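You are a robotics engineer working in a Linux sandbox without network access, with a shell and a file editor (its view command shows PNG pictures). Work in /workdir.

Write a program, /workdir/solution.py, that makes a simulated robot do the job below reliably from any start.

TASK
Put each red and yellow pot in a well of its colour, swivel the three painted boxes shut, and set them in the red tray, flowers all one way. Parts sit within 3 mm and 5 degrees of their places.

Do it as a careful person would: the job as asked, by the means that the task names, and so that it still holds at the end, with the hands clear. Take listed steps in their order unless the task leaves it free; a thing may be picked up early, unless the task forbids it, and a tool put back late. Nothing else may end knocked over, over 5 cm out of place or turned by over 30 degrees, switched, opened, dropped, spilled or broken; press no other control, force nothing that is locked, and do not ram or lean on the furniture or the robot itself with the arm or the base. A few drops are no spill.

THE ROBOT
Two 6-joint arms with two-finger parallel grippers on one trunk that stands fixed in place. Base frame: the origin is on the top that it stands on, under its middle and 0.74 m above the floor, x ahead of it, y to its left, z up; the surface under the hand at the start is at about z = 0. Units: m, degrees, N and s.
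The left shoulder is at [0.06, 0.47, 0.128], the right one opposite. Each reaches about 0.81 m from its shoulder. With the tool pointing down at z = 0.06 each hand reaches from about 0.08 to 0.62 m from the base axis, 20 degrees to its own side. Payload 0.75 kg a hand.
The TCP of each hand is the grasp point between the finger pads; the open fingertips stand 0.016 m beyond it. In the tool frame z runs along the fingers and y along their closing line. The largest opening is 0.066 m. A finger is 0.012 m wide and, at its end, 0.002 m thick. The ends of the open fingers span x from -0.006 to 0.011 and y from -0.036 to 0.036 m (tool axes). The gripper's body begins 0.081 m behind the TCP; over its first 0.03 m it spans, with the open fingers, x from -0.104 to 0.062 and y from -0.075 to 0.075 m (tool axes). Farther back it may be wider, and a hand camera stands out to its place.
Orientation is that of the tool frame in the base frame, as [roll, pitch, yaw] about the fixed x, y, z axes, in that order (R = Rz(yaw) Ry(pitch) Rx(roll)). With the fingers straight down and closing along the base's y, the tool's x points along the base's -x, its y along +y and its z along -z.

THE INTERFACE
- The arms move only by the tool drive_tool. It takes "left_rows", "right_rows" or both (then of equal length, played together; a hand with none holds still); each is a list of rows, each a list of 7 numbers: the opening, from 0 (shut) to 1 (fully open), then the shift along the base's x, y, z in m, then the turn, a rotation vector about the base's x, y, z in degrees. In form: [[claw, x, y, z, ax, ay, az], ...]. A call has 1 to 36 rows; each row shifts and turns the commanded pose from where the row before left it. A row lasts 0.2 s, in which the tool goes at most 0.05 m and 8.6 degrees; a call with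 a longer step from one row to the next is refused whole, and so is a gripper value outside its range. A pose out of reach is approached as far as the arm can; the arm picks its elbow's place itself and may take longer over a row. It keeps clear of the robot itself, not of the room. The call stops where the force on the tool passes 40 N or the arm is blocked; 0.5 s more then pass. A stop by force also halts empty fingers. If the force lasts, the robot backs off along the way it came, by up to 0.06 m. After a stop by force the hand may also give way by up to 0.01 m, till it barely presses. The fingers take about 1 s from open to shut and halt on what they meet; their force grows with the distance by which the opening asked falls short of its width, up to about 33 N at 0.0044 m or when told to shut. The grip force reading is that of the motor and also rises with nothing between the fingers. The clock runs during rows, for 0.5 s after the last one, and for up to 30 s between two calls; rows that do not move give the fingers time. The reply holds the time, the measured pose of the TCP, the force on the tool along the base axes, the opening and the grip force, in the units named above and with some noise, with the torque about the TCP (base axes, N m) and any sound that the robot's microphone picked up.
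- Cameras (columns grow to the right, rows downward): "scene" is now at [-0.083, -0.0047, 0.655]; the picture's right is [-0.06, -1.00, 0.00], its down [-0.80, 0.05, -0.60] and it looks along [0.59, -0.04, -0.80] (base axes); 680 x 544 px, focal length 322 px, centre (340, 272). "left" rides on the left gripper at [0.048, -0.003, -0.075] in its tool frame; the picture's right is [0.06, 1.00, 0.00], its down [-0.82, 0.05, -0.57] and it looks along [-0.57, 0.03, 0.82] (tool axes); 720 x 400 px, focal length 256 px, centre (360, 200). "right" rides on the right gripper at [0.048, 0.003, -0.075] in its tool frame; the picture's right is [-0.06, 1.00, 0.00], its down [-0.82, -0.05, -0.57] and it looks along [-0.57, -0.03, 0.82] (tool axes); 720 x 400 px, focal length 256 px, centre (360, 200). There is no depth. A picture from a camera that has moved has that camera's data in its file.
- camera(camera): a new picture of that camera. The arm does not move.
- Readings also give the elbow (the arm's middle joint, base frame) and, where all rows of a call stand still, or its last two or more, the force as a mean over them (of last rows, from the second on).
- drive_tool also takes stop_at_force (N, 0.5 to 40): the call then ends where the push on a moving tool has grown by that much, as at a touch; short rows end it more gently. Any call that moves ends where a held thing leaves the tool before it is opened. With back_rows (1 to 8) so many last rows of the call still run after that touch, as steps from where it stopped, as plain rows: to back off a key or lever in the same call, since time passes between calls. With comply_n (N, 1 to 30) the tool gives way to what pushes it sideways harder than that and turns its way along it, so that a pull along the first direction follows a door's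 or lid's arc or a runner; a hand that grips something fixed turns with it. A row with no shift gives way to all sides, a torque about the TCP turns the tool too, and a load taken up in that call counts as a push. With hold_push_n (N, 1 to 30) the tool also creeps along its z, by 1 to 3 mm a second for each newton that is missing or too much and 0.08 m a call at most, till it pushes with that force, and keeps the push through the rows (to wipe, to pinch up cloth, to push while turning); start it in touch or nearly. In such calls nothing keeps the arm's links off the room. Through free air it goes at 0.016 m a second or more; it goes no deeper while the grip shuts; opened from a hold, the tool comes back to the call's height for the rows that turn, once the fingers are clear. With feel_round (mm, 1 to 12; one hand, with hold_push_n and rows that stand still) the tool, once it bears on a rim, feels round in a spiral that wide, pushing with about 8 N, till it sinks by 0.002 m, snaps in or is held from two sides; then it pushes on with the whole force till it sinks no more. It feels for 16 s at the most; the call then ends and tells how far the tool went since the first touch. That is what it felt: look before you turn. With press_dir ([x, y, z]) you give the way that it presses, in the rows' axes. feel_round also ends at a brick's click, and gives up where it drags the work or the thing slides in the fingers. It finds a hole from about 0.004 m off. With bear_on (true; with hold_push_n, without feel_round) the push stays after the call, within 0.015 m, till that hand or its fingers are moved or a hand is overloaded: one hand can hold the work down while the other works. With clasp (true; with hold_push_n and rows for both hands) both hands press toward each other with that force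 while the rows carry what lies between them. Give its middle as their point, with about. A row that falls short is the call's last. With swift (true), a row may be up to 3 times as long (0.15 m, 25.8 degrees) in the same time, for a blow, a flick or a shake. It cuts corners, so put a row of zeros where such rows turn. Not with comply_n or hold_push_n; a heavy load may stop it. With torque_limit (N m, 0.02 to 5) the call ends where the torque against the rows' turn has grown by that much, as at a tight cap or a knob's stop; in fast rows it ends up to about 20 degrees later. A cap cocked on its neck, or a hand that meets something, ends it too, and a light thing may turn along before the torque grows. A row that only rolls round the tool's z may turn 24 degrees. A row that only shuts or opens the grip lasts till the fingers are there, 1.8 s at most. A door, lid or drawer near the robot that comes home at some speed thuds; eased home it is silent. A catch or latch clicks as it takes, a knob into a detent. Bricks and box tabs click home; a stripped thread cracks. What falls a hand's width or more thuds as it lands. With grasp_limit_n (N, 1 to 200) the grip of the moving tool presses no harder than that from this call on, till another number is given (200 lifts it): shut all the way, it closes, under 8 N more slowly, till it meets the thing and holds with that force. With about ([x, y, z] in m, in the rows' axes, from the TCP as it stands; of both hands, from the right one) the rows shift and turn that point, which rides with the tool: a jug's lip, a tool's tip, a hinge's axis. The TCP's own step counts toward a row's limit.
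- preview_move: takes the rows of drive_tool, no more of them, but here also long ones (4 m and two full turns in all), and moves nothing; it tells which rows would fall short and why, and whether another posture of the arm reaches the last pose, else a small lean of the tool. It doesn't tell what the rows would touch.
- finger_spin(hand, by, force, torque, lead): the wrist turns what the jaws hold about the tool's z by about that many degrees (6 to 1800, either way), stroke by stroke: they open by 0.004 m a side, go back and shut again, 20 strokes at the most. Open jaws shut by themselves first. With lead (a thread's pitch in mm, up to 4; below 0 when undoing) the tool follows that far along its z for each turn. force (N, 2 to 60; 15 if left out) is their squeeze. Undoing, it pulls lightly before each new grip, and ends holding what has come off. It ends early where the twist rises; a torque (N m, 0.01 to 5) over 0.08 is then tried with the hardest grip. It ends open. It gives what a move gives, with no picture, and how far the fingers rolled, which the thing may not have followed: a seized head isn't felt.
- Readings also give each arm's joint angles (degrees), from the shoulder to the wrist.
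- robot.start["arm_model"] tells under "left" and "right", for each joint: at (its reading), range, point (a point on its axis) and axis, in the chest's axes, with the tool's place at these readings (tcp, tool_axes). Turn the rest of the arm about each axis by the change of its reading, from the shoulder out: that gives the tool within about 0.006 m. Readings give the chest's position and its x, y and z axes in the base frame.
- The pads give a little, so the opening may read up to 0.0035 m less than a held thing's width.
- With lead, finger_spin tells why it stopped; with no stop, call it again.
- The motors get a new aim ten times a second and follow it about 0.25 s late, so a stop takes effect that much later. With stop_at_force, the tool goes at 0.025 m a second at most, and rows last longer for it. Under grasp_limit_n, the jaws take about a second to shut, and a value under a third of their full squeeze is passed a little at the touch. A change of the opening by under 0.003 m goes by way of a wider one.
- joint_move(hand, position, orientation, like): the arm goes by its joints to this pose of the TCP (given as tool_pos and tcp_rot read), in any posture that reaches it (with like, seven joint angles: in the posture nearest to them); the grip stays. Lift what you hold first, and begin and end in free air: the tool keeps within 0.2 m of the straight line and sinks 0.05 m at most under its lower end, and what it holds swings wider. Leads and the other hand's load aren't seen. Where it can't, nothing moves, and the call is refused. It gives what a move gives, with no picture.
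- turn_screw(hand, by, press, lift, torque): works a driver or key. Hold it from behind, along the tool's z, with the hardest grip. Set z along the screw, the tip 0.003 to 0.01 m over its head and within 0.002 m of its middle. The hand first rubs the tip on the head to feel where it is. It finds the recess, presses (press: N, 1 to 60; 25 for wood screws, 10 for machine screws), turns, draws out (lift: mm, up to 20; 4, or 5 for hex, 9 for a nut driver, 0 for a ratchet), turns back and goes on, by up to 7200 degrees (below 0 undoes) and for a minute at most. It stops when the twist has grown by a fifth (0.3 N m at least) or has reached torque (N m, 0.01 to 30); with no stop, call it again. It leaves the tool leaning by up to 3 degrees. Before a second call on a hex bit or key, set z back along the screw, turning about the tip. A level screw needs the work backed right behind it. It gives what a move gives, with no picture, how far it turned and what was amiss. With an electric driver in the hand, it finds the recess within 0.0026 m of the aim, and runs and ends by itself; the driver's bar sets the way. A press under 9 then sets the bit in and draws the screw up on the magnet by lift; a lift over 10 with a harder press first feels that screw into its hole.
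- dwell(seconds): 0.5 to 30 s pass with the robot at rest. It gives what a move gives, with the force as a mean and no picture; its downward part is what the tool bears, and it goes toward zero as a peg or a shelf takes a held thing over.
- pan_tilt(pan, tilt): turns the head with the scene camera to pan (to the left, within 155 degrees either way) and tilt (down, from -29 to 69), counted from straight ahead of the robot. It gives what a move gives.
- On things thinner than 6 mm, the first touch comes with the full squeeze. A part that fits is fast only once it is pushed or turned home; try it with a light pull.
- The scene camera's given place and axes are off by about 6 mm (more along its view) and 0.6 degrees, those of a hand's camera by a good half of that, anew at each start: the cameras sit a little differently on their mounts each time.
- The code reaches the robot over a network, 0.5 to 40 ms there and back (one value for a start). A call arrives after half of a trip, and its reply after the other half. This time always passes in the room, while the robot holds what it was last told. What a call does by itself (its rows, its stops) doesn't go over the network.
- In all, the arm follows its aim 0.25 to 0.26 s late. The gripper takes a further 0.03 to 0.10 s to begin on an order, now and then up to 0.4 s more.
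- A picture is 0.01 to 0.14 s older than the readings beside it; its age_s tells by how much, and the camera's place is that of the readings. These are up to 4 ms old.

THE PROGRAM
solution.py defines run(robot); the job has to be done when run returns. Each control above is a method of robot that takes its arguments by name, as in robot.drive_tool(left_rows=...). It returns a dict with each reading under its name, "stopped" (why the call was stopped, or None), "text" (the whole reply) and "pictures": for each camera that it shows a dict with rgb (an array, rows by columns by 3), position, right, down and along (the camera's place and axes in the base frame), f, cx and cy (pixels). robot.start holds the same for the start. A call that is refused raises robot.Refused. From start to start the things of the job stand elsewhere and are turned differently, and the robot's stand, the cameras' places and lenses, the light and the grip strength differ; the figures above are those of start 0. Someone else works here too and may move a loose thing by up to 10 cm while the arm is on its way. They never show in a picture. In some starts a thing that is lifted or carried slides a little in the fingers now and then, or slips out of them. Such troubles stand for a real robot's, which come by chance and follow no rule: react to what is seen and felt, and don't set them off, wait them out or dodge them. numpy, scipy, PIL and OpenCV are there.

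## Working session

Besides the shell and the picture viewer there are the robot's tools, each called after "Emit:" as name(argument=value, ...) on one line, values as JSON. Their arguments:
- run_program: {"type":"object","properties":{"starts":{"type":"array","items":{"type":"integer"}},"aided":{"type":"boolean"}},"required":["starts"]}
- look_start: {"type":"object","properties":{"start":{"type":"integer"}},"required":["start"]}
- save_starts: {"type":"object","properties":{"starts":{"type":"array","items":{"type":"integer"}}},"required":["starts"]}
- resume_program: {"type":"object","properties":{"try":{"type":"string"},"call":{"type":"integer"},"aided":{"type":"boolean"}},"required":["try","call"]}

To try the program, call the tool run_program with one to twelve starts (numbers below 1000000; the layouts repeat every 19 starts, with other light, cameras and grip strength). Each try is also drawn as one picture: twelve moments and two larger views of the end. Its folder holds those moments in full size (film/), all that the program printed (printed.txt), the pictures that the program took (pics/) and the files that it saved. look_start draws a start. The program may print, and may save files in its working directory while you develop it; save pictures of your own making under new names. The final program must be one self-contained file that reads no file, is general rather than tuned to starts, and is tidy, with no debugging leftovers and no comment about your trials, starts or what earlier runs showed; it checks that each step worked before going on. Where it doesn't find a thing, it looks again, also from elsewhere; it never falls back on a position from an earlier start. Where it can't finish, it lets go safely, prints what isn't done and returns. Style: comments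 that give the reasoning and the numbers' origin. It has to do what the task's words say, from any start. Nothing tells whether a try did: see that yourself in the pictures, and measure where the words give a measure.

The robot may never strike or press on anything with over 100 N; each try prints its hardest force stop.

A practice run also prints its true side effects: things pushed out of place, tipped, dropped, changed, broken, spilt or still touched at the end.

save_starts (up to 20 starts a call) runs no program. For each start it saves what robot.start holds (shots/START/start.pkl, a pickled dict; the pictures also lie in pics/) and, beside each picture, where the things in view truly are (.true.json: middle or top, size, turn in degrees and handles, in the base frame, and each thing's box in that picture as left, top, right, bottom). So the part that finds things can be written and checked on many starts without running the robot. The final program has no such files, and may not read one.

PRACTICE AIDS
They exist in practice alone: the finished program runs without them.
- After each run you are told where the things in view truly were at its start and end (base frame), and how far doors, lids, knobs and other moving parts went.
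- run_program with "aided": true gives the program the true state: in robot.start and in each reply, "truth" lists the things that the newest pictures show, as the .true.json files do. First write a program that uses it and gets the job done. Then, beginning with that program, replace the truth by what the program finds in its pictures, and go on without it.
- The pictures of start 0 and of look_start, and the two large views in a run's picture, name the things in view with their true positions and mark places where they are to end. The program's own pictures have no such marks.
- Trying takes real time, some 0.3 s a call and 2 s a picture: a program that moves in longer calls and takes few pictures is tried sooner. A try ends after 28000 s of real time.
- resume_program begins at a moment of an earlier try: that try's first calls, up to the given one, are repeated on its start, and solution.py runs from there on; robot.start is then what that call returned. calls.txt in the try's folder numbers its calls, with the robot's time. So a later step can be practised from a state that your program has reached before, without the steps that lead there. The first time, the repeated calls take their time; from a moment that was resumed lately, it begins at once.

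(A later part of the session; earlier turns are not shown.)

```bash
cd /workdir/dev; cat work.py
```

```text
# ---- The steps ----

CARRY = POCKET_FLOOR + LID_TOP + 0.013      # a load travels just high enough to clear any part of the job


class Hands:
    """The single steps, each guided and checked by the hand's camera."""

    def __init__(self, robot):
        self.robot, self.table = robot, Table()
        self.arms = [Arm(robot, "left"), Arm(robot, "right")]
        self.planner = Planner(self.table, self.arms)
        self.origin = None      # where the thing in hand was taken from
        self.bound_for = None   # the arm that travelled last, and its goal

    def travel(self, arm, goal):
        """Up, round and down to a pose, with 16 mm of room beside the hand and 12 mm below it.
        A load goes no higher than it must, so that it cannot fall far."""
        self.bound_for = arm, goal
        start, points, blocks = arm.pose(), arm.points(), self.table.blocks()
        levels, best = np.arange(0.0, 0.26, 0.007), None
        # If the straight way is barred, the hand draws in toward its shoulder, swings out round the head's pole,
        # or stands plumb on the way.
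        plumb = [(tip, attitude(heading(R))) for tip, R in (start, goal)]
        bows = np.array([(0.0, 0.0), (0.0, -0.06), (0.0, -0.12), (0.2 * arm.sign, 0.0), (0.45 * arm.sign, 0.0)])
        for stops, bow in itertools.product(([start, goal], [start, *plumb, goal]), bows):
            way = [start]
            for a, b in zip(stops, stops[1:]):
                way += arm.line(a, b, 0.025 if arm.load else 0.045, bow * (a[0] is not b[0]))
            tips, turns = np.array([p for p, _ in way]), np.array([R for _, R in way])
            outside = points @ turns.transpose(0, 2, 1)
            floor = (0.013 if arm.load else CARRY) - outside[..., 2].min(1)
            if not arm.load:
                floor = np.maximum(floor, tips[:, 2])
            tries = tips[:, None] * [1, 1, 0] + (floor[:, None] + levels)[..., None] * UP
            room = np.minimum(self.table.room(tries[:, :, None] + outside[:, None] + 0.004 * UP, blocks).min(2), 0.016)
            room[arm.stretch(tries, turns[:, None]) > STRETCH - 0.003] = -1.0
            need = floor + levels[(room - 0.02 * levels).argmax(1)]
            need[[0, -1]] = np.maximum(need[[0, -1]], tips[[0, -1], 2])
            # Each height is reached a row early and kept a row longer, by steps of 20 mm at most.
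            apart = np.abs(np.arange(len(way))[:, None] - np.arange(len(way)))
            tips[:, 2] = (need - 0.02 * np.maximum(apart - (1 if arm.load else 0), 0)).max(1)
            least = room.max(1).min()
            if arm.angles(zip(tips, turns)) is not None:
                merit = least - 0.03 * tips[:, 2].mean() - np.abs(bow) @ [0.005, 0.02]
                if best is None or merit > best[0]:
                    best = merit, least, list(zip(tips, turns))
                if least >= 0.016 and tips[:, 2].max() < max(start[0][2], goal[0][2]) + 0.08:
                    break
        if best is None or best[1] < min(0.0, room[0].max()):       # out of a tight place, no tighter will do
            raise Trouble("there is no free way for the %s hand" % arm.side)
        way = best[2]
        log("travel", arm.side, goal[0] * 1000, "yaw %.0f room %.3f" % (np.degrees(heading(goal[1])), best[1]), "z", np.array([p[2] for p, _ in way[::2]]) * 1000)  # DEV
        up = arm.line(start, way[0], 0.015) if way[0][0][2] > start[0][2] + 0.001 else []
        down = arm.line(way[-1], goal, 0.02) if way[-1][0][2] > goal[0][2] + 0.001 else []
        arm.drive(up + way[1:] + down)

    def park(self, arm):
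        """Above the arm's own base, where it hides nothing from the scene camera."""
        if not arm.parked:
            arm.claw = FULL_OPENING
            goal = np.r_[arm.chain.shoulder[:2] + [0.2, 0.0], 0.25], attitude(0.0)
            try:
                self.travel(arm, goal)
            except Trouble:
                tip, R = arm.pose()
                arm.drive(arm.line((tip, R), (arm.chain.shoulder * 0.15 + tip * 0.85 + 0.1 * UP, R), 0.015))
                arm.go(goal, 0.03)
            arm.parked = True
        if arm.adrift:
            arm.regain_aim()

    def choose(self, arm, view, known, guesses, level=None, again=False):
        """The thing as the hand's camera shows it, near one of the guesses. known is the table's record of it,
        by which the boxes round it are blanked out."""
        labels, first = view.label.copy(), guesses[0]
        for box in self.table.boxes:
            if box is not known:
                in_tray = box.pocket is not None and known is self.table.tray
                (box.following(known, first) if in_tray else box).hide_in(view, 5)
        seen = arm.measure(view, guesses, not first.on_tray if level is None else level, again)
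        view.label = labels
        if seen is None:
            raise Trouble("the %s is not where it was" % known.name)
        return seen

    def sight(self, arm, thing, known, view=None):
        """Another look at a thing that this hand has just seen. A few edges will do, since a load may hide the rest."""
        view = view or arm.see()
        guesses = [thing] + [guess for _, guess in likely(view, thing, 0.008, 0.06, 1)]
        guesses[-1].tilt = thing.tilt
        return self.choose(arm, view, known, guesses, again=True)

    def first_sight(self, arm, known, view=None):
        """Searches as far round as the errors of both cameras can put the thing: 28 mm once the arm is calibrated.
        The plan's room holds only if the thing still stands about where the survey put it."""
        view = view or arm.see()
        if known is self.table.tray:
            known.taken = [box.pocket for box in self.table.boxes if box.pocket is not None]
        radius, guesses = 0.028 if arm.calibrated else 0.052, []
        for form in self.table.forms(known):
            rated = likely(view, form, radius, 0.2, 4)
            guesses += [guess.facing(view) for rating, guess in rated if rating > rated[0][0] - 0.1]
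        guesses.append(known)
        if self.table.lid_in_doubt(known):
            guesses += likeliest(view, known.other_lids(), radius, 0.2)
        seen = self.choose(arm, view, known, guesses + self.table.guises(guesses[0]))
        if seen.toppled != known.toppled:
            self.table.boxes[self.table.boxes.index(known)] = seen.moved(seen.at * [1, 1, 0], lid=0.0)
            raise Trouble("the %s does not lie as expected" % known.name)
        if known in self.table.boxes and not known.toppled and abs(seen.lid - known.lid) > 2 * AJAR:
            known.at[:2], known.yaw, known.lid, known.shut = seen.at[:2], seen.yaw, seen.lid, False
            raise Trouble("a lid does not stand as expected")
        log("offset", (seen.at - known.at) * 1000, np.round(np.degrees(wrap(seen.yaw - known.yaw))))  # DEV
        if not known.round and abs(np.sin(seen.yaw - known.yaw)) > 0.2:
            raise Trouble("the %s has been turned" % known.name)
        return arm.register(view, seen, known)

    def take(self, move):
        """Look at the thing from above, come down round it with two more looks, grip it and check the grip."""
        arm, known, grip = move.arm, move.thing, move.grip
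        arm.claw = grip.opening
        # Which way a lying pot's mouth points shows only to a camera that looks along the table.
        self.travel(arm, arm.above(grip.pose(known, 0.3 if known.round and known.quarters == 1 else None), HOVER))
        if arm.opening < grip.opening - 0.01:
            arm.jaws(0.0)
            raise Trouble("something keeps the %s hand from opening" % arm.side)
        if known.round:
            self.table.spotted = [pot for pot in self.table.spotted if pot.apart(known) > 0.025]
        seen = self.first_sight(arm, known)
        if not known.round:
            self.note_lid(known, seen)
        elif seen.quarters != known.quarters or (seen.quarters == 1 and np.cos(seen.yaw - known.yaw) < 0.8):
            self.table.note(known, seen)
            raise Trouble("the %s does not stand as expected" % known.name)
        elif seen.quarters != 1:
            seen.yaw, seen.turn = known.yaw, seen.turn @ rz(known.yaw - seen.yaw)
        top = max(block[4] for block in seen.blocks()) - seen.at[2]
        roll = self.planner.roll_with(arm, grip, known, seen)

        def over(rise):
            tip, R = grip.pose(seen)
            return tip + rise * roll @ UP, roll @ R

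        for rise in (top + 0.0125 - grip.point[2], 0.0):        # first with the fingertips 9 mm above it
            arm.go(over(rise), 0.015)
            seen = self.sight(arm, seen, known)
            arm.trim(over(rise), 0.0015 if rise else 0.002)
        tip, R = arm.pose()
        miss = R.T @ (grip.pose(seen)[0] - tip)
        if np.abs(miss).max() > 0.0045:
            raise Trouble("the %s hand did not get round the %s" % (arm.side, known.name))
        arm.jaws(0.0)
        # The jaws centre the thing, and square a box to themselves.
        turned, at = R.T @ seen.turn, R.T @ (seen.at - tip)
        if not known.round:
            square = np.cross(turned[:, 1] * np.sign(turned[1, 1]), [0.0, 1.0, 0.0])
            turned = turn(square) @ turned
            at = R.T @ (seen.at + seen.turn @ grip.point - tip) - turned @ grip.point
        at[1] = -(turned @ grip.point)[1]
        arm.load, arm.hold = known.moved(seen.at, seen.yaw, seen.lid), (turned, at)
        arm.load.pocket, arm.load.on_tray, self.origin = None, False, seen
        log("gripped", known.name, arm.opening, miss * 1000, at * 1000)  # DEV
        if not arm.holding():
            arm.load = None
            arm.jaws(grip.opening)
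            raise Trouble("the %s hand has no proper hold of the %s" % (arm.side, known.name))
        (self.table.pots if known.round else self.table.boxes).remove(known)
        if known.round:
            self.table.note(known, None)
        else:
            self.table.unseen.append(known)
            known.seated = False

    def note_lid(self, known, seen):
        """A plan made for a shut box is void if the close look shows its lid ajar or its flower at the other end.
        Of a box that may lean on the tray's rim, the lid's angle is known too roughly to be strict."""
        if known.shut and seen.lid > (AJAR if known.on_tray else 1.5 * SHUT):
            known.shut = False
            raise Trouble("a lid has come ajar")
        if np.cos(seen.yaw - known.yaw) < 0:
            raise Trouble("a box stands the other way round")

    @staticmethod
    def pose_for(arm, target):
        """The hand's pose that brings its load to stand like the target. A pot needs only to be about upright."""
        R = rz(target.yaw) @ arm.hold[0].T
        if target.round:
            lean = np.arctan2(R[:2, 2] @ rz(heading(R))[:2, 0], -R[2, 2])
            R = attitude(heading(R), lean)
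            return target.at + target.middle - R @ (arm.hold[1] + arm.hold[0] @ arm.load.middle), R
        return target.at - R @ arm.hold[1], R

    def let_go(self, arm):
        """Open just wide enough, and rise clear of the thing."""
        load, arm.load = arm.load, None
        arm.jaws(load.width + 0.007)
        arm.go(raised(arm.pose(), 0.03), 0.01, free=False)

    def lower(self, arm, target, press=0.001):
        """Straight down with the wrist as it is; returns how far above the target the load has stopped."""
        tip = self.pose_for(arm, target)[0]
        arm.go((tip - press * UP, arm.pose()[1]), 0.006, free=False)
        log("lowered", (arm.pose()[0] - tip) * 1000)  # DEV
        return arm.pose()[0][2] - tip[2]

    def set_down(self, arm, target):
        """Put the load on the table, if the hand's camera shows the place to be still free."""
        self.travel(arm, raised(self.pose_for(arm, target), 0.025))
        view = arm.see()
        middle = target.skin().mean(0)
        around = view.labels(view.project(target.world((middle + 1.15 * (target.skin() - middle)) * [1, 1, 0])))
        if among(around, (WOOD, WHITE, RED, YELLOW)).mean() > 0.3:
            raise Trouble("the place for the %s is no longer free" % target.name)
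        arm.go(raised(self.pose_for(arm, target), 0.008), 0.015)
        if self.lower(arm, target) > 0.006:
            raise Trouble("the %s came down on something" % target.name)
        self.record(arm, target)
        self.let_go(arm)

    def record(self, arm, place):
        """Enter the load in the table where it is about to be left, so that the hand keeps clear of it."""
        left = arm.load.moved(place.at, place.yaw)
        left.confirmed = False
        if left.round:
            self.table.pots.append(left)
        else:
            self.table.unseen = [box for box in self.table.unseen if box.filled is not left.filled]
            self.table.boxes.append(left)
        return left

    def approach(self, move, rise, back=0.0):
        """Bring the load high over its place in the anchor, and as much of the way back toward the camera's side
        as there is room for. Returns the anchor as seen from there."""
        arm = move.arm
        tip, R = raised(self.pose_for(arm, move.target), rise)
        for share in (1.0, 0.5, 0.0):
            goal = tip - share * back * rz(heading(R))[:, 0], R
            room = self.table.room(goal[0] + arm.points() @ R.T, self.table.blocks()).min()
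            if room > 0.01 and arm.solve(goal) is not None:
                break
        self.travel(arm, goal)
        return self.first_sight(arm, move.anchor)

    def line_up(self, move, anchor, hover, tolerance):
        """Bring the load to hover(its place) and correct that by one more look. Returns the anchor and the place."""
        move.arm.go(hover(move.target.following(move.anchor, anchor)), 0.012)
        anchor = self.sight(move.arm, anchor, move.anchor)
        target = move.target.following(move.anchor, anchor)
        move.arm.trim(hover(target), tolerance)
        return anchor, target

    def carry_aside(self, move):
        self.take(move)
        self.set_down(move.arm, move.target)

    def turn_up(self, move):
        """Give a pot a quarter turn toward upright: the hand takes it leaning one way and lets go leaning the other."""
        arm, target = move.arm, move.target
        self.take(move)
        R = attitude(target.yaw + move.grip.yaw, move.grip.release)
        tip = target.at + target.middle - R @ (arm.hold[1] + arm.hold[0] @ arm.load.middle)
        self.travel(arm, (tip + 0.015 * UP, R))
        arm.go((tip + 0.001 * UP, R), 0.006, free=False)
        arm.see()  # DEV
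        self.table.pots.append(target)
        self.table.mishaps.append(target.at)
        self.let_go(arm)
        arm.see()  # DEV

    def fill(self, move):
        """Put a pot in its well, which leaves it 2.3 mm all round but has no room for the fingers to open:
        they stop 2 mm above the box, and the pot slides down the rest."""
        arm, known = move.arm, move.anchor
        self.take(move)
        known.checked = False
        box = self.approach(move, 0.035)
        box, target = self.line_up(move, box, lambda place: raised(self.pose_for(arm, place), 0.01), 0.001)
        if self.lower(arm, target) > 0.006:
            raise Trouble("the %s did not enter its well" % target.name)
        if arm.pose()[0][2] < box.at[2] + BOX_TOP + 0.0005:
            arm.go(raised(arm.pose(), 0.003))
        # The way down strays by up to 3 mm, and a pot that brushes the well's edge may tip and wedge.
        tip, R = arm.pose()
        middle = tip + R @ (arm.hold[1] + arm.hold[0] @ arm.load.middle)
        arm.trim((tip + (target.at - middle) * [1, 1, 0], R), 0.0013)
        log("released", (arm.pose()[0] + arm.pose()[1] @ (arm.hold[1] + arm.hold[0] @ arm.load.middle) - target.at - target.middle) * 1000)  # DEV
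        dev_offset(arm)  # DEV
        arm.load = None
        arm.jaws(target.width + 0.006)
        if arm.opening < target.width + 0.004:      # the tips brace in the well and would lift the box
            arm.jaws(target.width - 0.008)
        arm.go(raised(arm.pose(), 0.02), 0.01)
        arm.claw = FULL_OPENING
        arm.go(raised(arm.pose(), 0.02))
        view = arm.see()
        box = self.sight(arm, box, known, view)
        there, high_side = box.content(view, target.colour)
        known.filled[target.colour] = known.checked = there and high_side is None
        if not known.checked:
            raise Trouble("the %s is not seen to stand in its well" % target.name)

    def press_home(self, arm, known, box, colour, side):
        """Press a leaning pot's high side down to 2 mm under the rim of a level pot, with the closed fingers.
        They slant outward, as the rim does when the pot rolls back; a plumb push would only jam it."""
        def point(out, height):
            return box.well(colour, WELL_FLOOR + height) + out * rz(box.yaw) @ side

        R = self.planner.into_box(arm, known, point(0.01, POT_H), box.yaw + np.arctan2(side[1], side[0]))
        if R is None:
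            return
        self.travel(arm, (point(0.0, 0.065), R))
        box = self.sight(arm, box, known)
        arm.jaws(0.0)
        above, home = (point(0.005, POT_H + 0.015), R), (point(0.011, POT_H - 0.002), R)
        arm.go(above, 0.012)
        arm.trim(above, 0.0015)
        arm.go(home, 0.002, free=False)
        log("pressed", (arm.pose()[0] - home[0]) * 1000, side)  # DEV
        arm.go(raised(above, 0.015), 0.008, free=False)

    def look_into(self, known, arm, pose):
        """Find out what the wells hold, and press a pot home that leans in one. If it still leans after
        three presses, it is left so; the lid will show whether it lies low enough."""
        for presses in range(4):
            arm.claw = FULL_OPENING
            self.travel(arm, pose)
            view = arm.see()
            seen, leaning = self.first_sight(arm, known, view), None
            for colour in WELL_X:
                known.filled[colour], side = seen.content(view, colour)
                if side is not None:
                    leaning = colour, side
            if not leaning or presses == 3:
                break
            self.press_home(arm, known, seen, *leaning)
        known.checked = True

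    def hunt(self, spot, arm, pose):
        """Look for missing pots round a spot. The nearest box, if it shows, sets the picture right."""
        table = self.table
        arm.claw = FULL_OPENING
        self.travel(arm, pose)
        view = arm.see()
        nearest = min(table.boxes, key=lambda box: gap_to(box.blocks(), spot))
        try:
            seen = self.first_sight(arm, nearest, view)
        except Trouble:
            seen = nearest
        for thing in table.things():
            (seen if thing is nearest else thing).hide_in(view, 3 if thing is nearest else 8)
        near = table.allowed & (np.linalg.norm(CELLS - spot, axis=2) < 0.12)
        table.searched |= near & swept(view)
        for colour in (colour for colour in WELL_X if table.missing(colour) > 0):
            for blob in find_pots(view, near, colour)[:2]:
                pot = arm.measure(view, [blob] + table.guises(blob), level=True)
                log("  blob", blob.at * 1000, "%.2f %.2f" % (blob.rating, blob.share), pot)  # DEV
                if pot:
                    table.spotted.append(Pot(pot.at * [1, 1, 0] + nearest.at - seen.at, colour))
                    break

    def shut(self, known, arm, yaw, lean):
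        """Push the lid round with the closed fingers, look, and push again until it is shut."""
        def look_from_above():
            arm.claw = FULL_OPENING
            self.travel(arm, (known.at + 0.085 * UP - 0.008 * rz(yaw)[:, 0], attitude(yaw, lean)))
            return arm.see()

        view = look_from_above()
        seen = self.first_sight(arm, known, view)
        for colour in WELL_X if known.lid > 1.9 else (): log("  wells", seen.content(view, colour))  # DEV
        for _ in range(5):
            known.at[:2], known.yaw, known.lid = seen.at[:2], seen.yaw, seen.lid
            if seen.lid < SHUT:
                known.shut = True
                return
            choice = self.planner.push(arm, known)
            if choice is None:
                raise Trouble("the lid has no room to turn")
            yaw, lean = choice[2:]
            self.travel(arm, raised(push_path(seen, yaw, lean)[0], 0.04))
            seen = self.sight(arm, seen, known)
            path = push_path(seen, yaw, lean)
            arm.jaws(0.0)
            arm.go(path[0], 0.012)
            if np.linalg.norm(arm.pose()[0] - path[0][0]) > 0.007:
                raise Trouble("the fingers did not get down beside the lid")
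            back = path[-1][0] + 0.008 * rz(seen.yaw)[:, 1], path[-1][1]
            away = arm.line(path[-1], back, 0.008) + arm.line(back, raised(back, 0.03), 0.015)
            arm.drive(path[1:] + [path[-1]] * 2 + away, free=False)
            known.lid = 0.0
            view = look_from_above()
            # Box and lid have both turned, by unknown amounts.
            boxes = [seen.moved(seen.at, seen.yaw - 0.2, lid) for lid in LIDS]
            seen = self.choose(arm, view, known, likeliest(view, boxes, 0.032, 0.36))
        raise Trouble("the lid does not stay shut")

    def draw_in(self, known, arm, yaw, lean):
        """Slide a far box nearer. For that the hand can lean toward the shoulder, which a grip does not allow."""
        arm.claw = FULL_OPENING
        self.travel(arm, (known.at + 0.085 * UP - 0.05 * lean * rz(yaw)[:, 0], attitude(yaw, lean)))
        seen = self.first_sight(arm, known)
        yaw += np.arcsin(np.sin(seen.yaw - known.yaw))
        path = drawing_path(seen, yaw, lean)
        arm.claw = DRAW_OPENING
        self.travel(arm, raised(path[0], 0.035))
        arm.go(path[0], 0.01)
        if np.linalg.norm(arm.pose()[0] - path[0][0]) > 0.009:
            raise Trouble("the fingers did not get down behind the box")
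        arm.see()  # DEV
        known.at = seen.at * [1, 1, 0] - DRAW * rz(yaw)[:, 0]
        arm.drive(path[1:] + [path[-2]] + arm.line(path[-3], raised(path[-3], 0.035), 0.012), free=False)
        arm.see()  # DEV

    def tip_over(self, known, arm, yaw):
        """Stand a toppled box on its bottom again. The lid keeps the pots in their wells meanwhile."""
        arm.claw = FULL_OPENING
        self.travel(arm, (known.at + (TOPPLED_TOP + 0.04) * UP - 0.008 * rz(yaw)[:, 0], attitude(yaw)))
        view = arm.see()
        seen = self.first_sight(arm, known, view)
        side = seen.lid_side(view)
        if not side:
            raise Trouble("it does not show on which side the toppled box has its lid")
        path = tipping_path(seen, side, yaw)
        arm.go(raised(path[0], 0.02), 0.015)
        arm.trim(raised(path[0], 0.02), 0.002)
        arm.go(path[0], 0.008)
        landing = known.world(np.array([0.0, -side * (LID_TOP + TOPPLED_TOP) / 2, 0.0]))
        self.table.boxes[self.table.boxes.index(known)] = Box(landing, known.yaw).succeed(known)
        self.table.mishaps.append(landing)
        arm.drive(path[1:] + arm.line(path[-1], raised(path[-1], 0.03), 0.015), free=False)
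        arm.see()  # DEV

    def seat(self, move):
        """Set a box in its pocket. That leaves it 1.3 mm all round, little more than the joints stray. So it dips in
        gently first; if it meets the rim, it is lifted and lined up anew, as sliding it would drag the tray along."""
        arm, depth = move.arm, TRAY_TOP - POCKET_FLOOR
        self.take(move)
        for box in self.table.boxes:
            box.confirmed = False

        def hover(aside, place):
            """From here a dip of 4 mm brings the box to the rim, so far aside from the middle."""
            tip, R = self.pose_for(arm, place.moved(place.world(aside)))
            return tip + depth * UP - 0.004 * arm.slope(), R

        # The picture ends about under the camera, and 50 mm farther ahead for each radian of lean.
        # The hand stands back until the tray's near end is 12 mm inside it.
        ahead = move.grip.point[0] * np.cos(move.grip.yaw) + 0.05 * move.grip.lean
        tray = self.approach(move, CARRY, max(0.026 + ahead, 0.0))
        # After two misses the camera's error is to blame, and the aim is shifted in turn.
        for aside in 0.001 * np.array([[0, 0, 0], [0, 0, 0], [1, 0, 0], [-1, 0, 0], [0, 1, 0], [0, -1, 0]]):
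            tray, target = self.line_up(move, tray, functools.partial(hover, aside), 0.0005)
            rim = self.pose_for(arm, target)[0][2] + depth
            arm.dip(rim - 0.006)
            log("dipped", (arm.pose()[0] - self.pose_for(arm, target)[0]) @ rz(target.yaw) * 1000)  # DEV
            if arm.pose()[0][2] < rim - 0.001:
                self.lower(arm, target, 0.002)
            # With one end on the rim, the box pivots between the pads and lets the hand sink; a picture shows that.
            arm.see()
            tip, R = arm.pose()
            corners = tip + (rectangle(BOX_HALF, 0.0) @ arm.hold[0].T + arm.hold[1]) @ R.T
            log("corners", (corners[:, 2] - POCKET_FLOOR) * 1000)  # DEV
            if corners[:, 2].max() < TRAY_TOP - 0.004:
                break
            log("ON RIM")  # DEV
            arm.go(raised(self.pose_for(arm, target), depth + 0.014), 0.008, free=False)
        else:
            raise Trouble("the box does not enter its pocket")
        self.table.relate(self.record(arm, move.target))
        self.let_go(arm)

    def look_over(self, arm, pose):
        """Measure the tray and the lids in it in one picture. A seated box lies level and in the middle of
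        its pocket; one that rests on the rim is 12 mm higher along some side, and rolled by 15 degrees if that is
        a long one. Glare widens a lid by a pixel or so, which makes it seem up to 6 mm nearer, so the limit for
        the height lies midway between 6 and 12 mm."""
        arm.claw = FULL_OPENING
        self.travel(arm, pose)
        view = arm.see()
        tray, top = self.first_sight(arm, self.table.tray, view), rectangle(BOX_HALF, LID_TOP)
        boxes = [box for box in self.table.boxes if box.pocket is not None]
        for box in boxes:
            box.confirmed, box.seated = True, False
            expected = box.following(self.table.tray, tray)
            expected.lid, expected.yaw_spread = 0.0, 0.012      # the pocket allows 1.5 degrees either way
            seen = self.choose(arm, view, box, [expected], level=False)
            with contextlib.suppress(Trouble):      # from aside, a rolled lid is much like a level one that lies higher
                other = self.choose(arm, view, box, expected.rolled(), level=False)
                seen = other if other.share > seen.share + 0.04 else seen
            miss = (top @ seen.turn.T + seen.at - tray.at) @ tray.turn - tray.local(expected.world(top))
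            log("seat check", miss[:, 2] * 1000, miss.mean(0) * 1000, "share %.2f lid %.1f" % (seen.share, np.degrees(seen.lid)))  # DEV
            lift, roll = (miss[:, 2] + np.roll(miss[:, 2], 1)).max() / 2, seen.tilt @ seen.turn[:, 0]
            flat = lift < 0.009 and abs(roll) < np.radians(7.0) and np.linalg.norm(miss.mean(0)[:2]) < 0.005
            box.shut = seen.lid < (1.5 * SHUT if flat else AJAR)
            box.seated = flat and box.shut
        if not all(box.seated for box in boxes):
            raise Trouble("a box is not seen to lie shut and flat in its pocket")

    def put_back(self, arm):
        """After trouble: set the load down where it came from, or else on the nearest free place."""
        for attempt in range(4):
            if not arm.load:
                return
            places = [] if self.origin.on_tray else [self.origin.moved(self.origin.at * [1, 1, 0])]
            places += [place for _, place in self.planner.free_places(arm.load, [arm], self.origin.at)]
            places = [place for place in places if arm.solve(raised(self.pose_for(arm, place), CARRY)) is not None]
            try:
                self.set_down(arm, places[min(3 * attempt, len(places) - 1)])
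            except (Trouble, IndexError) as trouble:
                print("while setting down:", trouble)
        if arm.load:        # as a last resort, straight down where it is
            tip, R = arm.pose()
            arm.go(raised((tip, R), -(tip + R @ arm.hold[1])[2]), 0.006, free=False)
            self.let_go(arm)
```

```bash
cd /workdir/dev; cat things.py survey.py
```

```text
# ---- The things of the job ----

class Thing:
    """A part of the job: the middle of its foot, its turn about the vertical and, for a box, its lid's angle."""
    round, on_tray, toppled = False, False, False
    yaw_spread = 0.1        # how well its yaw is guessed before an edge fit
    handicap = 0            # by how many edge points its fit must beat a likelier guess

    def __init__(self, at, yaw=0.0, lid=0.0):
        self.at, self.yaw, self.lid = np.array(at, float), yaw, lid
        self.tilt = np.zeros(3)     # a rotation vector; only a close look at a box on the tray gives it a value

    def world(self, points):
        R = rz(self.yaw)
        return points @ (turn(self.tilt) @ R if self.tilt.any() else R).T + self.at

    def local(self, points):
        return (points - self.at) @ rz(self.yaw)

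    def moved(self, at, yaw=None, lid=None):
        """A copy that stands elsewhere."""
        other = copy.copy(self)
        Thing.__init__(other, at, self.yaw if yaw is None else yaw, self.lid if lid is None else lid)
        return other

    def following(self, before, after):
        """This thing as it would stand if it went along with another, from before to after."""
        return self.moved(after.world(before.local(self.at)), self.yaw + after.yaw - before.yaw)

    def apart(self, other):
        return np.linalg.norm(self.at[:2] - other.at[:2])

    def clear_of(self, others, distance):
        return all(self.apart(other) > distance for other in others)

    def facing(self, view):
        return self

    def hide_in(self, view, margin):
        for solid in self.solids():
            seen = (self.world(solid) - view.place) @ view.axes.T
            if seen[:, 2].min() > 0.02:
                pixels = view.pixel(seen)
                view.hide(pixels[hull(pixels)], margin)


class Box(Thing):
    name, width = "box", 2 * BOX_HALF[1]
    least_share = 0.5       # of its edges must fit; shadows and neighbours may spoil the rest

    def __init__(self, at, yaw=0.0, lid=0.0):
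        super().__init__(at, yaw, lid)
        # Only a close look with a hand's camera makes a box count as filled, shut or seated.
        self.filled, self.shut, self.seated = {RED: False, YELLOW: False}, False, False
        self.checked = True                             # false while it is unknown what its wells hold
        self.confirmed = False                          # seen seated since a hand was last among the pockets
        self.pocket = None                              # the pocket that it is in or over
        self.on_tray = False

    def succeed(self, old):
        """Takes over what close looks have shown of the same box, and returns itself."""
        self.filled, self.checked, self.shut = old.filled, old.checked, old.shut and self.lid < AJAR
        if self.shut:
            self.lid = 0.0
        return self

    def probes(self, gap):
        return box_probes(self.lid, gap)

    def edges(self, view, R, t, lid):
        return box_edges(view, R, t, lid, self.pocket is not None)

    def solids(self):
        return [BODY, swivel(LID, self.lid)]

    def skin(self):
        """Points round its underside."""
        foot = np.vstack([along(rectangle(BOX_HALF, 0.0), 0.016)[0], rectangle(BOX_HALF, 0.0)])
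        return np.vstack([foot, swivel(foot + BOX_TOP * UP, self.lid)])

    def blocks(self):
        """What the hands must keep clear of: (middle, yaw, half sizes, rounding, top)."""
        return [(self.at, self.yaw, BOX_HALF, 0.0, self.at[2] + BOX_TOP),
                (self.world(swivel(np.zeros(3), self.lid)), self.yaw + self.lid, BOX_HALF, 0.0, self.at[2] + LID_TOP)]

    def facing(self, view):
        """A shut box has the same outline both ways round; the flower tells which is right."""
        petals = ring(0.008, 0.0, 16) + FLOWER
        if self.lid < AJAR and view.redness(self.world(petals * [-1, 1, 1])) > view.redness(self.world(petals)) + 0.05:
            return self.moved(self.at, wrap(self.yaw + np.pi))
        return self

    def other_lids(self):
        """The boxes for which it may have been mistaken: with the same body, or with the same lid."""
        ways = []
        for lid in LIDS[np.abs(LIDS - self.lid) > 2 * AJAR]:
            yaw = self.yaw + self.lid - lid
            ways += [self.moved(self.at, lid=lid), self.moved(self.world(PIVOT) - rz(yaw) @ PIVOT, yaw, lid)]
        for way in ways:
            way.handicap = 12
        return ways

    def unchanged(self, old):
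        """Whether it stands like the other, as far as the two cameras' errors let that be told."""
        return self.apart(old) < 0.025 and np.cos(self.yaw - old.yaw) > 0.95 and abs(self.lid - old.lid) < AJAR

    def rolled(self):
        """The two ways in which it can lie under the same lid with one long side on the tray's rim."""
        ways = []
        for roll in np.array([-1, 1]) * (TRAY_TOP - POCKET_FLOOR) / self.width:
            ways.append(self.moved(self.world(np.array([0.0, LID_TOP * roll, (TRAY_TOP - POCKET_FLOOR) / 2]))))
            ways[-1].tilt, ways[-1].handicap = roll * rz(self.yaw)[:, 0], 6
        return ways

    def well(self, colour, z):
        return self.world(np.array([WELL_X[colour], 0.0, z]))

    def content(self, view, colour):
        """Whether a close picture shows a pot in this well and, if it leans, the direction in the box's frame
        in which its rim is highest. Level or wedged, a pot has its mouth within 3 mm of the same place."""
        def pose(x):
            R = rz(self.yaw) @ turn([x[3], x[4], 0.0])
            foot = self.well(colour, WELL_FLOOR + POT_H) + x[:3] - POT_H * R[:, 2]
            return view.axes @ R, view.axes @ (foot - view.place), 0.0

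        def best(guesses):
            spread = np.diag([0.002, 0.002, 0.002, 0.1, 0.1]) ** 2
            fits = [Fit(view, lambda *_: rim_edges(Pot(self.at, colour)), pose, guess, spread, (8, 5, 3, 2))
                    for guess in guesses]
            return max(fits, key=lambda fit: fit.merit - fit.surprise)

        # A level pot shows nearly its whole rim, and the fit is good to 3 degrees.
        level = best([x, y, -0.001, 0.0, 0.0] for x, y, _ in ring(0.002, 0.0, 4))
        log("in well", colour, "share %.2f" % level.share, level.x * [1000, 1000, 1000, 57.3, 57.3])  # DEV
        if level.share > 0.7 and np.linalg.norm(level.x[3:]) < np.radians(4.0):
            return True, None
        # A leaning one shows over half of it; an empty well's painted floor matches less.
        leaning = best([0.0, 0.0, 0.002, x, y] for tilt in (0.35, 0.65) for x, y, _ in ring(tilt, 0.0, 8))
        log("aslant", colour, "share %.2f" % leaning.share, leaning.x * [1000, 1000, 1000, 57.3, 57.3])  # DEV
        if leaning.share > 0.52:
            return True, unit(np.array([-leaning.x[4], leaning.x[3], 0.0]))
        return False, None


class ToppledBox(Box):
    """A shut box that has been dropped and lies on one of its long sides."""
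    name, width, toppled, handicap = "toppled box", LID_TOP, True, 6

    def probes(self, gap):
        top = along(rectangle(TOPPLED_HALF - 0.003, TOPPLED_TOP), 0.008)[0]
        return [(top[:, None], ON_BOX, 1.0), (surround(TOPPLED_HALF, TOPPLED_TOP, gap, 0.01), BESIDE_BOX, 1.0)]

    def edges(self, view, R, t, lid):
        return [("wood", *outline(view, TOPPLED, TOPPLED @ R.T + t, 0.003)[0], False)]

    def solids(self):
        return [TOPPLED]

    def blocks(self):
        """Body and lid as one block, given for both."""
        return 2 * [(self.at, self.yaw, TOPPLED_HALF, 0.0, self.at[2] + TOPPLED_TOP)]

    def facing(self, view):
        return self

    def lid_side(self, view):
        """1 if its lid faces its +y, -1 if its -y, and 0 if a close picture does not tell. The gap under the lid
        shows as a line that is over a tenth darker than the wood beside it; the grain is fainter and broader."""
        def gap(side):
            seam = side * (BOX_TOP - LID_TOP / 2) + np.linspace(-0.003, 0.003, 25)
            light = np.array([view.tint(self.world(np.linspace([-0.03, y, TOPPLED_TOP], [0.03, y, TOPPLED_TOP], 20)))[1]
                              for y in seam])
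            return (np.minimum(light[:-8], light[8:]) - light[4:-4]).max()

        log("seam", gap(1) * 100, gap(-1) * 100)  # DEV
        difference = gap(1) - gap(-1)
        return np.sign(difference) if abs(difference) > 0.1 else 0


class Tray(Thing):
    name, least_share = "tray", 0.45
    taken = ()                          # the pockets that hold a box

    def probes(self, gap):
        return tray_probes(gap, self.taken)

    def edges(self, view, R, t, lid):
        return tray_edges(view, R, t)

    def solids(self):
        return [TRAY]

    def blocks(self):
        return [(self.at, self.yaw, TRAY_HALF, 0.0, TRAY_TOP)]

    def pocket(self, index):
        return self.world(np.array([0.0, POCKET_Y[index], POCKET_FLOOR]))


class Pot(Thing):
    """A pot that has been dropped may lie on its side (one quarter turn from upright, its mouth toward its yaw)
    or stand on its head (two)."""
    round, width, least_share = True, 2 * POT_R, 0.55

    def __init__(self, at, colour, quarters=0, yaw=0.0):
        super().__init__(at, yaw)
        self.colour, self.quarters, self.name = colour, quarters, COLOUR_NAME[colour] + " pot"
        self.middle = np.array([0.0, 0.0, POT_R if quarters == 1 else POT_H / 2])
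        self.yaw_spread, self.handicap = (0.1, 6) if quarters == 1 else (1e-4, 0)

    def posed(self, points):
        return (points - [0.0, 0.0, POT_H / 2]) @ turn([0.0, self.quarters * np.pi / 2, 0.0]).T + self.middle

    def probes(self, gap):
        return pot_probes(self.colour)

    def edges(self, view, R, t, lid):
        return pot_edges(view, R, t, self)

    def solids(self):
        return [self.posed(POT)]

    def skin(self):
        return ring(POT_R, 0.0, 10)

    def blocks(self):
        return [(self.at, 0.0, np.zeros(2), POT_R, self.at[2] + 2 * self.middle[2])]
# ---- Finding things on the table ----

# The table is mapped in cells of 4 mm, as far as the arms reach and the leaflets stand.
CELL = 0.004
MAP_X, MAP_Y = np.arange(-0.06, 0.92, CELL), np.arange(-0.72, 0.72, CELL)
CELLS = np.stack(np.meshgrid(MAP_X, MAP_Y, [0.0], indexing="ij"), -1)[:, :, 0]
LEVEL = 0.02                    # height of one layer of the obstacle map
LEAFLET_LEAN = 0.5              # the leaflets recede by 0.6 m per metre of height; a little less is assumed


def cell_of(points):
    return (np.clip(np.rint((points[..., 0] - MAP_X[0]) / CELL), 0, len(MAP_X) - 1).astype(int),
            np.clip(np.rint((points[..., 1] - MAP_Y[0]) / CELL), 0, len(MAP_Y) - 1).astype(int))


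def distance_to(mask):
    return cv2.distanceTransform((~mask).astype(np.uint8), cv2.DIST_L2, 5) * CELL


def find_backdrop(view):
    """Cells behind the foot of a leaflet or the wall: there the table is covered over at least
    0.12 by 0.26 m, which is more than any part of the job covers."""
    covered = (view.labels(view.project(CELLS)) != TABLE) & (CELLS[..., 0] > 0.3)
    size = (int(0.26 / CELL) | 1, int(0.12 / CELL) | 1)
    core = cv2.blur(covered.astype(np.float32), size) > 0.985
    return covered & (cv2.dilate(core.astype(np.uint8), np.ones(size[::-1], np.uint8)) > 0)


def swept(view):
    """Cells where no pot stands, because it would cover cloth that the picture shows."""
    return cv2.blur((view.labels(view.project(CELLS + [0, 0, POT_H / 2])) == TABLE).astype(np.float32), (5, 5)) > 0.2


def peaks(ratings, spots, apart, count):
    """Indices of the best-rated spots that lie apart from each other."""
    chosen, ratings = [], ratings.copy()
    while len(chosen) < count and len(ratings) and ratings.max() > 0:
        chosen.append(ratings.argmax())
        ratings[np.linalg.norm(spots - spots[chosen[-1]], axis=1) < apart] = 0
    return chosen


def spots_showing(view, allowed, classes, z, radius, share, step):
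    """Allowed cells round which, at this height, at least the given share has these colours."""
    shown = among(view.labels(view.project(CELLS + [0, 0, z])), classes).astype(np.float32)
    good = allowed & (cv2.blur(shown, (int(2 * radius / CELL) | 1,) * 2) >= share)
    return CELLS[::step, ::step][good[::step, ::step]]


def polish(view, thing, radius, turn_range):
    """The best-rated place and turn near those of the thing, and that rating."""
    spots = grid(thing.at, radius, radius / 4, thing.at[2])
    turns = np.linspace(-turn_range, turn_range, 7 if turn_range else 1)
    ratings, yaws = search(view, thing.probes(view.fringe()), spots, thing.yaw + turns)
    best = ratings > ratings.max() - 0.02
    return thing.moved(spots[best].mean(0), yaws[best].mean()), ratings.max()


def likely(view, thing, radius, turn_range, count):
    """Several well-rated places and turns near those of the thing, as (rating, thing), the best first."""
    spots = grid(thing.at, radius, 0.004, thing.at[2])
    turns = [0.0] if thing.round else np.linspace(-turn_range, turn_range, 5 + 2 * int(turn_range / 0.1))
    ratings, yaws = search(view, thing.probes(view.fringe()), spots, thing.yaw + np.array(turns))
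    return [(ratings[k], thing.moved(spots[k], yaws[k])) for k in peaks(ratings, spots, 0.006, count)]


def likeliest(view, boxes, radius, turn_range):
    """The eight best guesses near these boxes, whose lids differ. An open lid is credited with its larger area."""
    rated = [(rating + 0.1 * min(box.lid, 1.2), guess)
             for box in boxes for rating, guess in likely(view, box, radius, turn_range, 3)]
    return [guess.facing(view) for _, guess in sorted(rated, key=lambda pair: -pair[0])[:8]]


def settle(view, thing):
    """The thing with its edges fitted to the scene picture, and the share of them that fit."""
    def pose(x):
        return view.axes @ rz(x[2]), view.axes @ (np.r_[x[:2], thing.at[2]] - view.place), x[3]

    fit = Fit(view, thing.edges, pose, np.r_[thing.at[:2], thing.yaw, thing.lid],
              np.diag([0.004, 0.004, 0.08, 0.1]) ** 2, (3, 2, 1.5, 1.5))
    return thing.moved(np.r_[fit.x[:2], thing.at[2]], wrap(fit.x[2]), fit.x[3]), fit.share


def find_boxes(view, allowed, lids, count, known):
    """Up to so many boxes, with their lids near one of these angles. Colours propose them and edges confirm them;
    the limits allow for a box that is a third hidden."""
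    near_wood = among(view.labels(view.project(CELLS + [0, 0, BOX_TOP])), PALE).astype(np.float32)
    allowed = allowed & (cv2.blur(near_wood, (15, 15)) > 0.12)
    spots = spots_showing(view, allowed, set(VISIBLE) - {TABLE}, BOX_TOP, 0.014, 0.75, 2)
    found = []
    for lid in lids if len(spots) else []:
        ratings, yaws = search(view, box_probes(lid, view.fringe()), spots, np.radians(np.arange(0, 360, 7.5)))
        for k in peaks(ratings, spots, 0.03, 7):
            box, _ = polish(view, Box(spots[k], yaws[k], lid), 0.006, 0.1)
            box, rating = polish(view, box, 0.003, 0.04)
            if rating > 0.62:
                box, box.share = settle(view, box.facing(view))
                box.rating = rating
                # A lid alone passes for a shut box, and so does a filled box whose lid is seen against the wall.
                # So an open box is credited with its larger area, and one that stands as it is known counts double.
                credit = (1 + np.clip(box.lid, 0, 1.2)) * (1 + any(box.unchanged(old) for old in known))
                if box.share > 0.42:
                    found.append(((rating - 0.5) * box.share * credit, box))
    boxes = []
    for _, box in sorted(found, key=lambda pair: -pair[0]):
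        middles = np.array([block[0] for block in box.blocks()])
        if len(boxes) < count and all(gap_to(other.blocks(), middles).min() > 0.012 for other in boxes):
            boxes.append(box)
    return boxes


def find_tray(view, allowed):
    """The tray, or None. It is the only large red thing, so a weak rating will do."""
    spots = spots_showing(view, allowed, (RED,), TRAY_TOP, 0.08, 0.08, 2)
    if not len(spots):
        return None
    ratings, yaws = search(view, tray_probes(view.fringe()), spots, np.radians(np.arange(-90, 90, 5)))
    tray, rating = polish(view, Tray(spots[ratings.argmax()], yaws[ratings.argmax()]), 0.008, 0.06)
    return settle(view, tray)[0] if rating > 0.45 else None


def find_pots(view, allowed, colour):
    """Everything that looks like a pot of this colour, the likeliest first."""
    spots = spots_showing(view, allowed, (colour,), POT_H / 2, 0.012, 0.2, 1)
    pots = []
    for k in peaks(rate(view, pot_probes(colour), spots, 0.0), spots, 0.026, 8):
        pot, rating = polish(view, Pot(spots[k], colour), 0.004, 0.0)
        pot, pot.share = settle(view, pot)
        pot.rating = rating
        if rating > 0.3:
            pots.append(pot)
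    return sorted(pots, key=lambda pot: -pot.rating)


def gap_to(blocks, points):
    """Distance of each point from the nearest block; below zero inside one."""
    gap = np.full(points.shape[:-1], 1.0)
    for middle, yaw, half, rounding, top in blocks:
        beyond = np.abs((points[..., :2] - middle[:2]) @ rz(yaw)[:2, :2]) - half
        flat = np.hypot(*np.moveaxis(np.maximum(beyond, 0), -1, 0)) + np.minimum(beyond.max(-1), 0) - rounding
        gap = np.minimum(gap, np.maximum(flat, points[..., 2] - top))
    return gap
```

```bash
cd /workdir/dev; cat table.py; cat top.py
```

```text
# ---- What is known of the table ----

SHOULDER = (0.06, 0.47)     # of the left arm, from the task; the right one is opposite


def robot_blocks():
    """The head's pole with its foot, and each arm's turret with its plate, as the cameras show them."""
    def post(x, y, radius, top):
        return np.array([x, y, 0.0]), 0.0, np.zeros(2), radius, top

    turrets = [post(SHOULDER[0], side * SHOULDER[1], radius, top)
               for side in (-1, 1) for radius, top in ((0.115, 0.016), (0.1, 0.19))]
    return [post(0, 0, 0.052, 0.06), post(0, 0, 0.035, 1.0)] + turrets


class Table:
    """Where the things of the job stand, and how much room the others leave, as the scene camera last saw it."""

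    def __init__(self):
        self.boxes, self.pots, self.tray = [], [], None
        self.unseen = []            # boxes that are known but were not found this time
        self.doubtful = []          # blobs that may be partly hidden pots
        self.spotted = []           # pots that a hand's camera found and the scene camera may not see
        self.upset = []             # pots that a hand's camera found not to stand upright
        self.mishaps = []           # places where a load was lost or put down in an unknown way
        self.strangers = None       # the doubtful blobs of the first survey
        self.searched = np.zeros(CELLS.shape[:2], bool)     # cells that a hand's camera has searched for pots
        self.clear = np.ones((1, len(MAP_X), len(MAP_Y)), np.float32)       # distance from clutter, layer by layer
        self.allowed = None         # cells where a part of the job can stand
        self.unswept = None         # cells where the scene camera cannot rule a pot out
        self.inland = None          # distance of each cell from the table's edge

    def things(self):
        return self.boxes + self.pots + ([self.tray] if self.tray else [])

    def wanted(self, colour):
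        """How many wells of this colour are still empty."""
        return 3 - sum(box.filled[colour] for box in self.boxes + self.unseen)

    def note(self, pot, seen):
        """Keep in mind how a close look showed a pot to lie; None if it has been taken away."""
        self.upset = [other for other in self.upset if other.apart(pot) > 0.02]
        if seen and seen.quarters:
            self.upset.append(seen.moved(pot.at))

    def near_mishap(self, thing):
        return any(np.linalg.norm(place - thing.at) < 0.25 for place in self.mishaps)

    def forms(self, thing):
        """The thing and, if it is a shut box that may have been dropped, the other way in which it can lie."""
        if not (thing in self.boxes and thing.shut and not thing.seated and self.near_mishap(thing)):
            return [thing]
        other = (Box if thing.toppled else ToppledBox)(thing.at, thing.yaw).succeed(thing)
        other.on_tray = thing.on_tray
        return [thing, other]

    def lid_in_doubt(self, thing):
        """Only a box that is wide open can't be mistaken, or one that was seen shut and has not fallen since."""
        if thing not in self.boxes or thing.seated or thing.toppled:
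            return False
        return self.near_mishap(thing) if thing.shut else thing.lid < LID_OPEN - 2 * AJAR

    def guises(self, thing):
        """Other ways in which a thing may lie at its place. The lamp's nut and beads could pass for toppled pots,
        so these count only near a mishap, and not where something has stood from the start."""
        if thing.on_tray and not thing.toppled:
            return thing.rolled()
        if not (thing.round and self.near_mishap(thing) and thing.clear_of(self.strangers, 0.03)):
            return []
        return [Pot(thing.at, thing.colour, quarters) for quarters in (0, 2)] + [
            Pot(thing.at, thing.colour, 1, yaw) for yaw in np.radians(np.arange(0, 360, 22.5))]

    def survey(self, view):
        backdrop = find_backdrop(view)
        self.allowed = (distance_to(backdrop) > 0.012) & (gap_to(robot_blocks(), CELLS) > 0.005)
        self.survey_boxes(view, self.survey_tray(view))
        if self.tray:
            self.tray.hide_in(view, 1)
        self.survey_pots(view)
        if self.strangers is None:
            self.strangers = self.doubtful
        self.unswept = ~swept(view)
        for thing in self.things():
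            thing.hide_in(view, 3)
        self.map_clutter(view, backdrop)

    def survey_tray(self, view):
        """Finds the tray, and returns the boxes that were left in its pockets and whose lids still show there."""
        before, self.tray = self.tray, find_tray(view, self.allowed)
        if not (before and self.tray):
            return []
        self.tray.yaw = wrap(self.tray.yaw + np.pi * (np.cos(self.tray.yaw - before.yaw) < 0))
        lid = np.vstack([along(rectangle(BOX_HALF - inset, LID_TOP), 0.008)[0] for inset in (0.004, 0.010)])
        stayed = []
        for box in self.boxes:
            there = box.following(before, self.tray)
            shows = among(view.labels(view.project(there.world(lid))), PALE).mean() > 0.7
            if box.pocket is not None and box.shut and shows:
                stayed.append(box)
                box.at, box.yaw = there.at, there.yaw
        return stayed

    def survey_boxes(self, view, stayed):
        """Finds the other boxes: first with their lids as last seen, and failing that with lids at any angle."""
        for box in stayed:
            box.hide_in(view, 1)
        known, count = [box for box in self.boxes + self.unseen if box not in stayed], 3 - len(stayed)
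        lids = {round(max(box.lid, 0.0) * 5) / 5 for box in known} or {LID_OPEN}
        found = find_boxes(view, self.allowed, lids, count, known) if count else []
        if len(found) < count or any(box.rating < 0.82 for box in found):
            found = find_boxes(view, self.allowed, LIDS, count, known)
        # The lamp's marble base has a faint likeness to a box. So a faint one counts only where a box was or fell.
        found = [box for box in found
                 if box.rating > 0.75 or len(known) < count or self.near_mishap(box) or not box.clear_of(known, 0.15)]
        # What close looks have shown of a box goes over to the one found that has changed least from it.
        slots = known + [None] * (count - len(known))
        order = min(itertools.permutations(slots), key=lambda order: sum(
            0.2 if old is None else box.apart(old) + 0.05 * abs(box.lid - old.lid) for box, old in zip(found, order)))
        for k, old in enumerate(order[:len(found)]):
            if old:     # from afar a toppled box passes for an upright one beside its true place
                found[k] = old if old.toppled and old.apart(found[k]) < 0.03 else found[k].succeed(old)
        for box in found:
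            box.hide_in(view, 1)
            self.relate(box)
        self.boxes, self.unseen = stayed + found, [old for old in order[len(found):] if old]

    def relate(self, box):
        """Notes whether a box lies on the tray, or in a pocket, which then places it better than the picture does.
        One that has fallen beside the tray may lean on its rim by less than the picture can tell."""
        if self.tray is None:
            return
        gaps = gap_to(self.tray.blocks(), box.world(along(rectangle(BOX_HALF, 0.0), 0.004)[0]))
        box.on_tray = gaps.min() < (0.005 if self.near_mishap(box) else -0.008)
        if box.on_tray:
            box.at[2] = TRAY_TOP * (0.75 if np.median(gaps) < 0 else 0.25)
        for index in range(3):
            off = np.linalg.norm((self.tray.pocket(index) - box.at)[:2])
            if off < 0.012 and abs(np.sin(box.yaw - self.tray.yaw)) < 0.15:
                box.pocket, box.at = index, self.tray.pocket(index)
                box.yaw = wrap(self.tray.yaw + np.pi * (np.cos(box.yaw - self.tray.yaw) < 0))

    def survey_pots(self, view):
        """Finds the pots. One that only a hand's camera saw is kept until bare cloth shows at its place."""
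        self.pots, self.doubtful = [], []
        self.spotted = [pot for pot in self.spotted
                        if (view.labels(view.project(pot.world(ring(0.008, POT_H / 2, 8)))) == TABLE).mean() < 0.7]
        for colour in WELL_X:
            blobs = find_pots(view, self.allowed, colour)
            # The lamp's brass nut is the nearest look-alike, but it cannot match both a pot's disc and its outline.
            sure = [pot for pot in blobs if pot.rating > (0.75 if pot.rating + pot.share > 1.64 else 0.95)]
            sure += [pot for pot in self.spotted if pot.colour == colour and pot.clear_of(sure, 0.025)]
            for pot in sure:
                self.pots.append(next((other.moved(pot.at) for other in self.upset if pot.apart(other) < 0.02), pot))
            self.doubtful += [pot for pot in blobs if pot.clear_of(sure, 0.025)]

    def missing(self, colour):
        """How many pots of this colour are still to be found."""
        return self.wanted(colour) - sum(pot.colour == colour for pot in self.pots)

    def hiding_place(self):
        """The likeliest place that is left for a missing pot, or None: a blob of its colour or a patch of table that
        no camera has seen, best by a box or by a mishap."""
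        bodies = [block for thing in self.things() for block in thing.blocks()[:1]] + robot_blocks()
        hidden = self.unswept & self.allowed & (gap_to(bodies, CELLS) > 0.013) & (self.clear[0] > 0.008)
        size = cv2.blur((hidden & ~self.searched).astype(np.float32), (7, 7))
        for blob in self.doubtful:
            if self.missing(blob.colour) > 0:       # one that outrates the lamp's nut and beads comes first
                hidden[cell_of(blob.at)], size[cell_of(blob.at)] = True, blob.rating + (8 if blob.rating > 0.88 else 1)
        reach = np.hypot(CELLS[..., 0] - SHOULDER[0], np.abs(CELLS[..., 1]) - SHOULDER[1])
        suspects = self.boxes + [Pot(place, RED) for place in self.mishaps]
        away = gap_to([block for thing in suspects for block in thing.blocks()], CELLS)
        merit = np.where(hidden & ~self.searched & (size > 0.08) & (reach < 0.66) & (CELLS[..., 0] > 0.0),
                         size - 15 * np.maximum(away, 0), -np.inf)
        return CELLS[np.unravel_index(merit.argmax(), merit.shape)] if merit.max() > -np.inf else None

    def map_clutter(self, view, backdrop):
        """For each layer, the distance to whatever else hides the table. Such a thing may stand as tall as the
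        picture allows, except that the leaflets lean back. Dark pixels are the robot itself or shadows."""
        def strange(z):
            return among(view.labels(view.project(CELLS + z * UP)), (OTHER, WOOD, RED, YELLOW, WHITE))

        cloth = np.argwhere(view.labels(view.project(CELLS)) == TABLE)[:, ::-1].astype(np.int32)
        on_table = cv2.fillConvexPoly(np.zeros(backdrop.shape, np.uint8), cv2.convexHull(cloth), 1) > 0
        self.inland = distance_to(~on_table)
        solid = strange(0.0) & on_table & ~backdrop & (CELLS[..., 0] > 0.0) & (gap_to(robot_blocks(), CELLS) > 0.02)
        solid = cv2.morphologyEx(solid.astype(np.uint8), cv2.MORPH_OPEN, np.ones((3, 3), np.uint8)) > 0
        behind_foot = np.cumsum(backdrop, 0) * CELL
        layers = []
        for z in np.arange(0, 0.3, LEVEL):
            solid &= strange(z)
            layers.append(distance_to(solid | (backdrop & (behind_foot > LEAFLET_LEAN * z))))
        self.clear = np.minimum(np.array(layers + [np.ones_like(layers[0])]), 1.0)

    def blocks(self, without=()):
        return robot_blocks() + [block for thing in self.things() if thing not in without for block in thing.blocks()]

    def room(self, points, blocks):
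        """Distance of each point from the nearest obstacle."""
        layer = np.clip(points[..., 2] / LEVEL, 0, len(self.clear) - 1).astype(int)
        return np.minimum(self.clear[(layer,) + cell_of(points)], gap_to(blocks, points))
"""Fills three swivel-lid boxes with red and yellow pots, shuts them, and sets them in the tray, flowers one way.

The job runs in rounds. Both arms draw back, the scene camera surveys the table, and the planner picks one step:
a pot into a well, a lid shut, a box into a pocket, or something carried aside to make room or to hand it over.
Since every round starts from a new picture, a thing that was moved or dropped is simply found again.

The scene camera is good to a centimetre or two and the joint readings to a few millimetres, while a pocket leaves
1.3 mm. So each step is guided and checked by the hand's own camera: the parts' edges are fitted to its picture,
and the same fits teach the errors of the arm's readings. Units are metres and radians unless a name says otherwise.
"""
import contextlib
import copy
import functools
import itertools

import cv2
import numpy as np
from scipy.linalg import block_diag
from scipy.ndimage import map_coordinates
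from scipy.spatial.transform import Rotation
```

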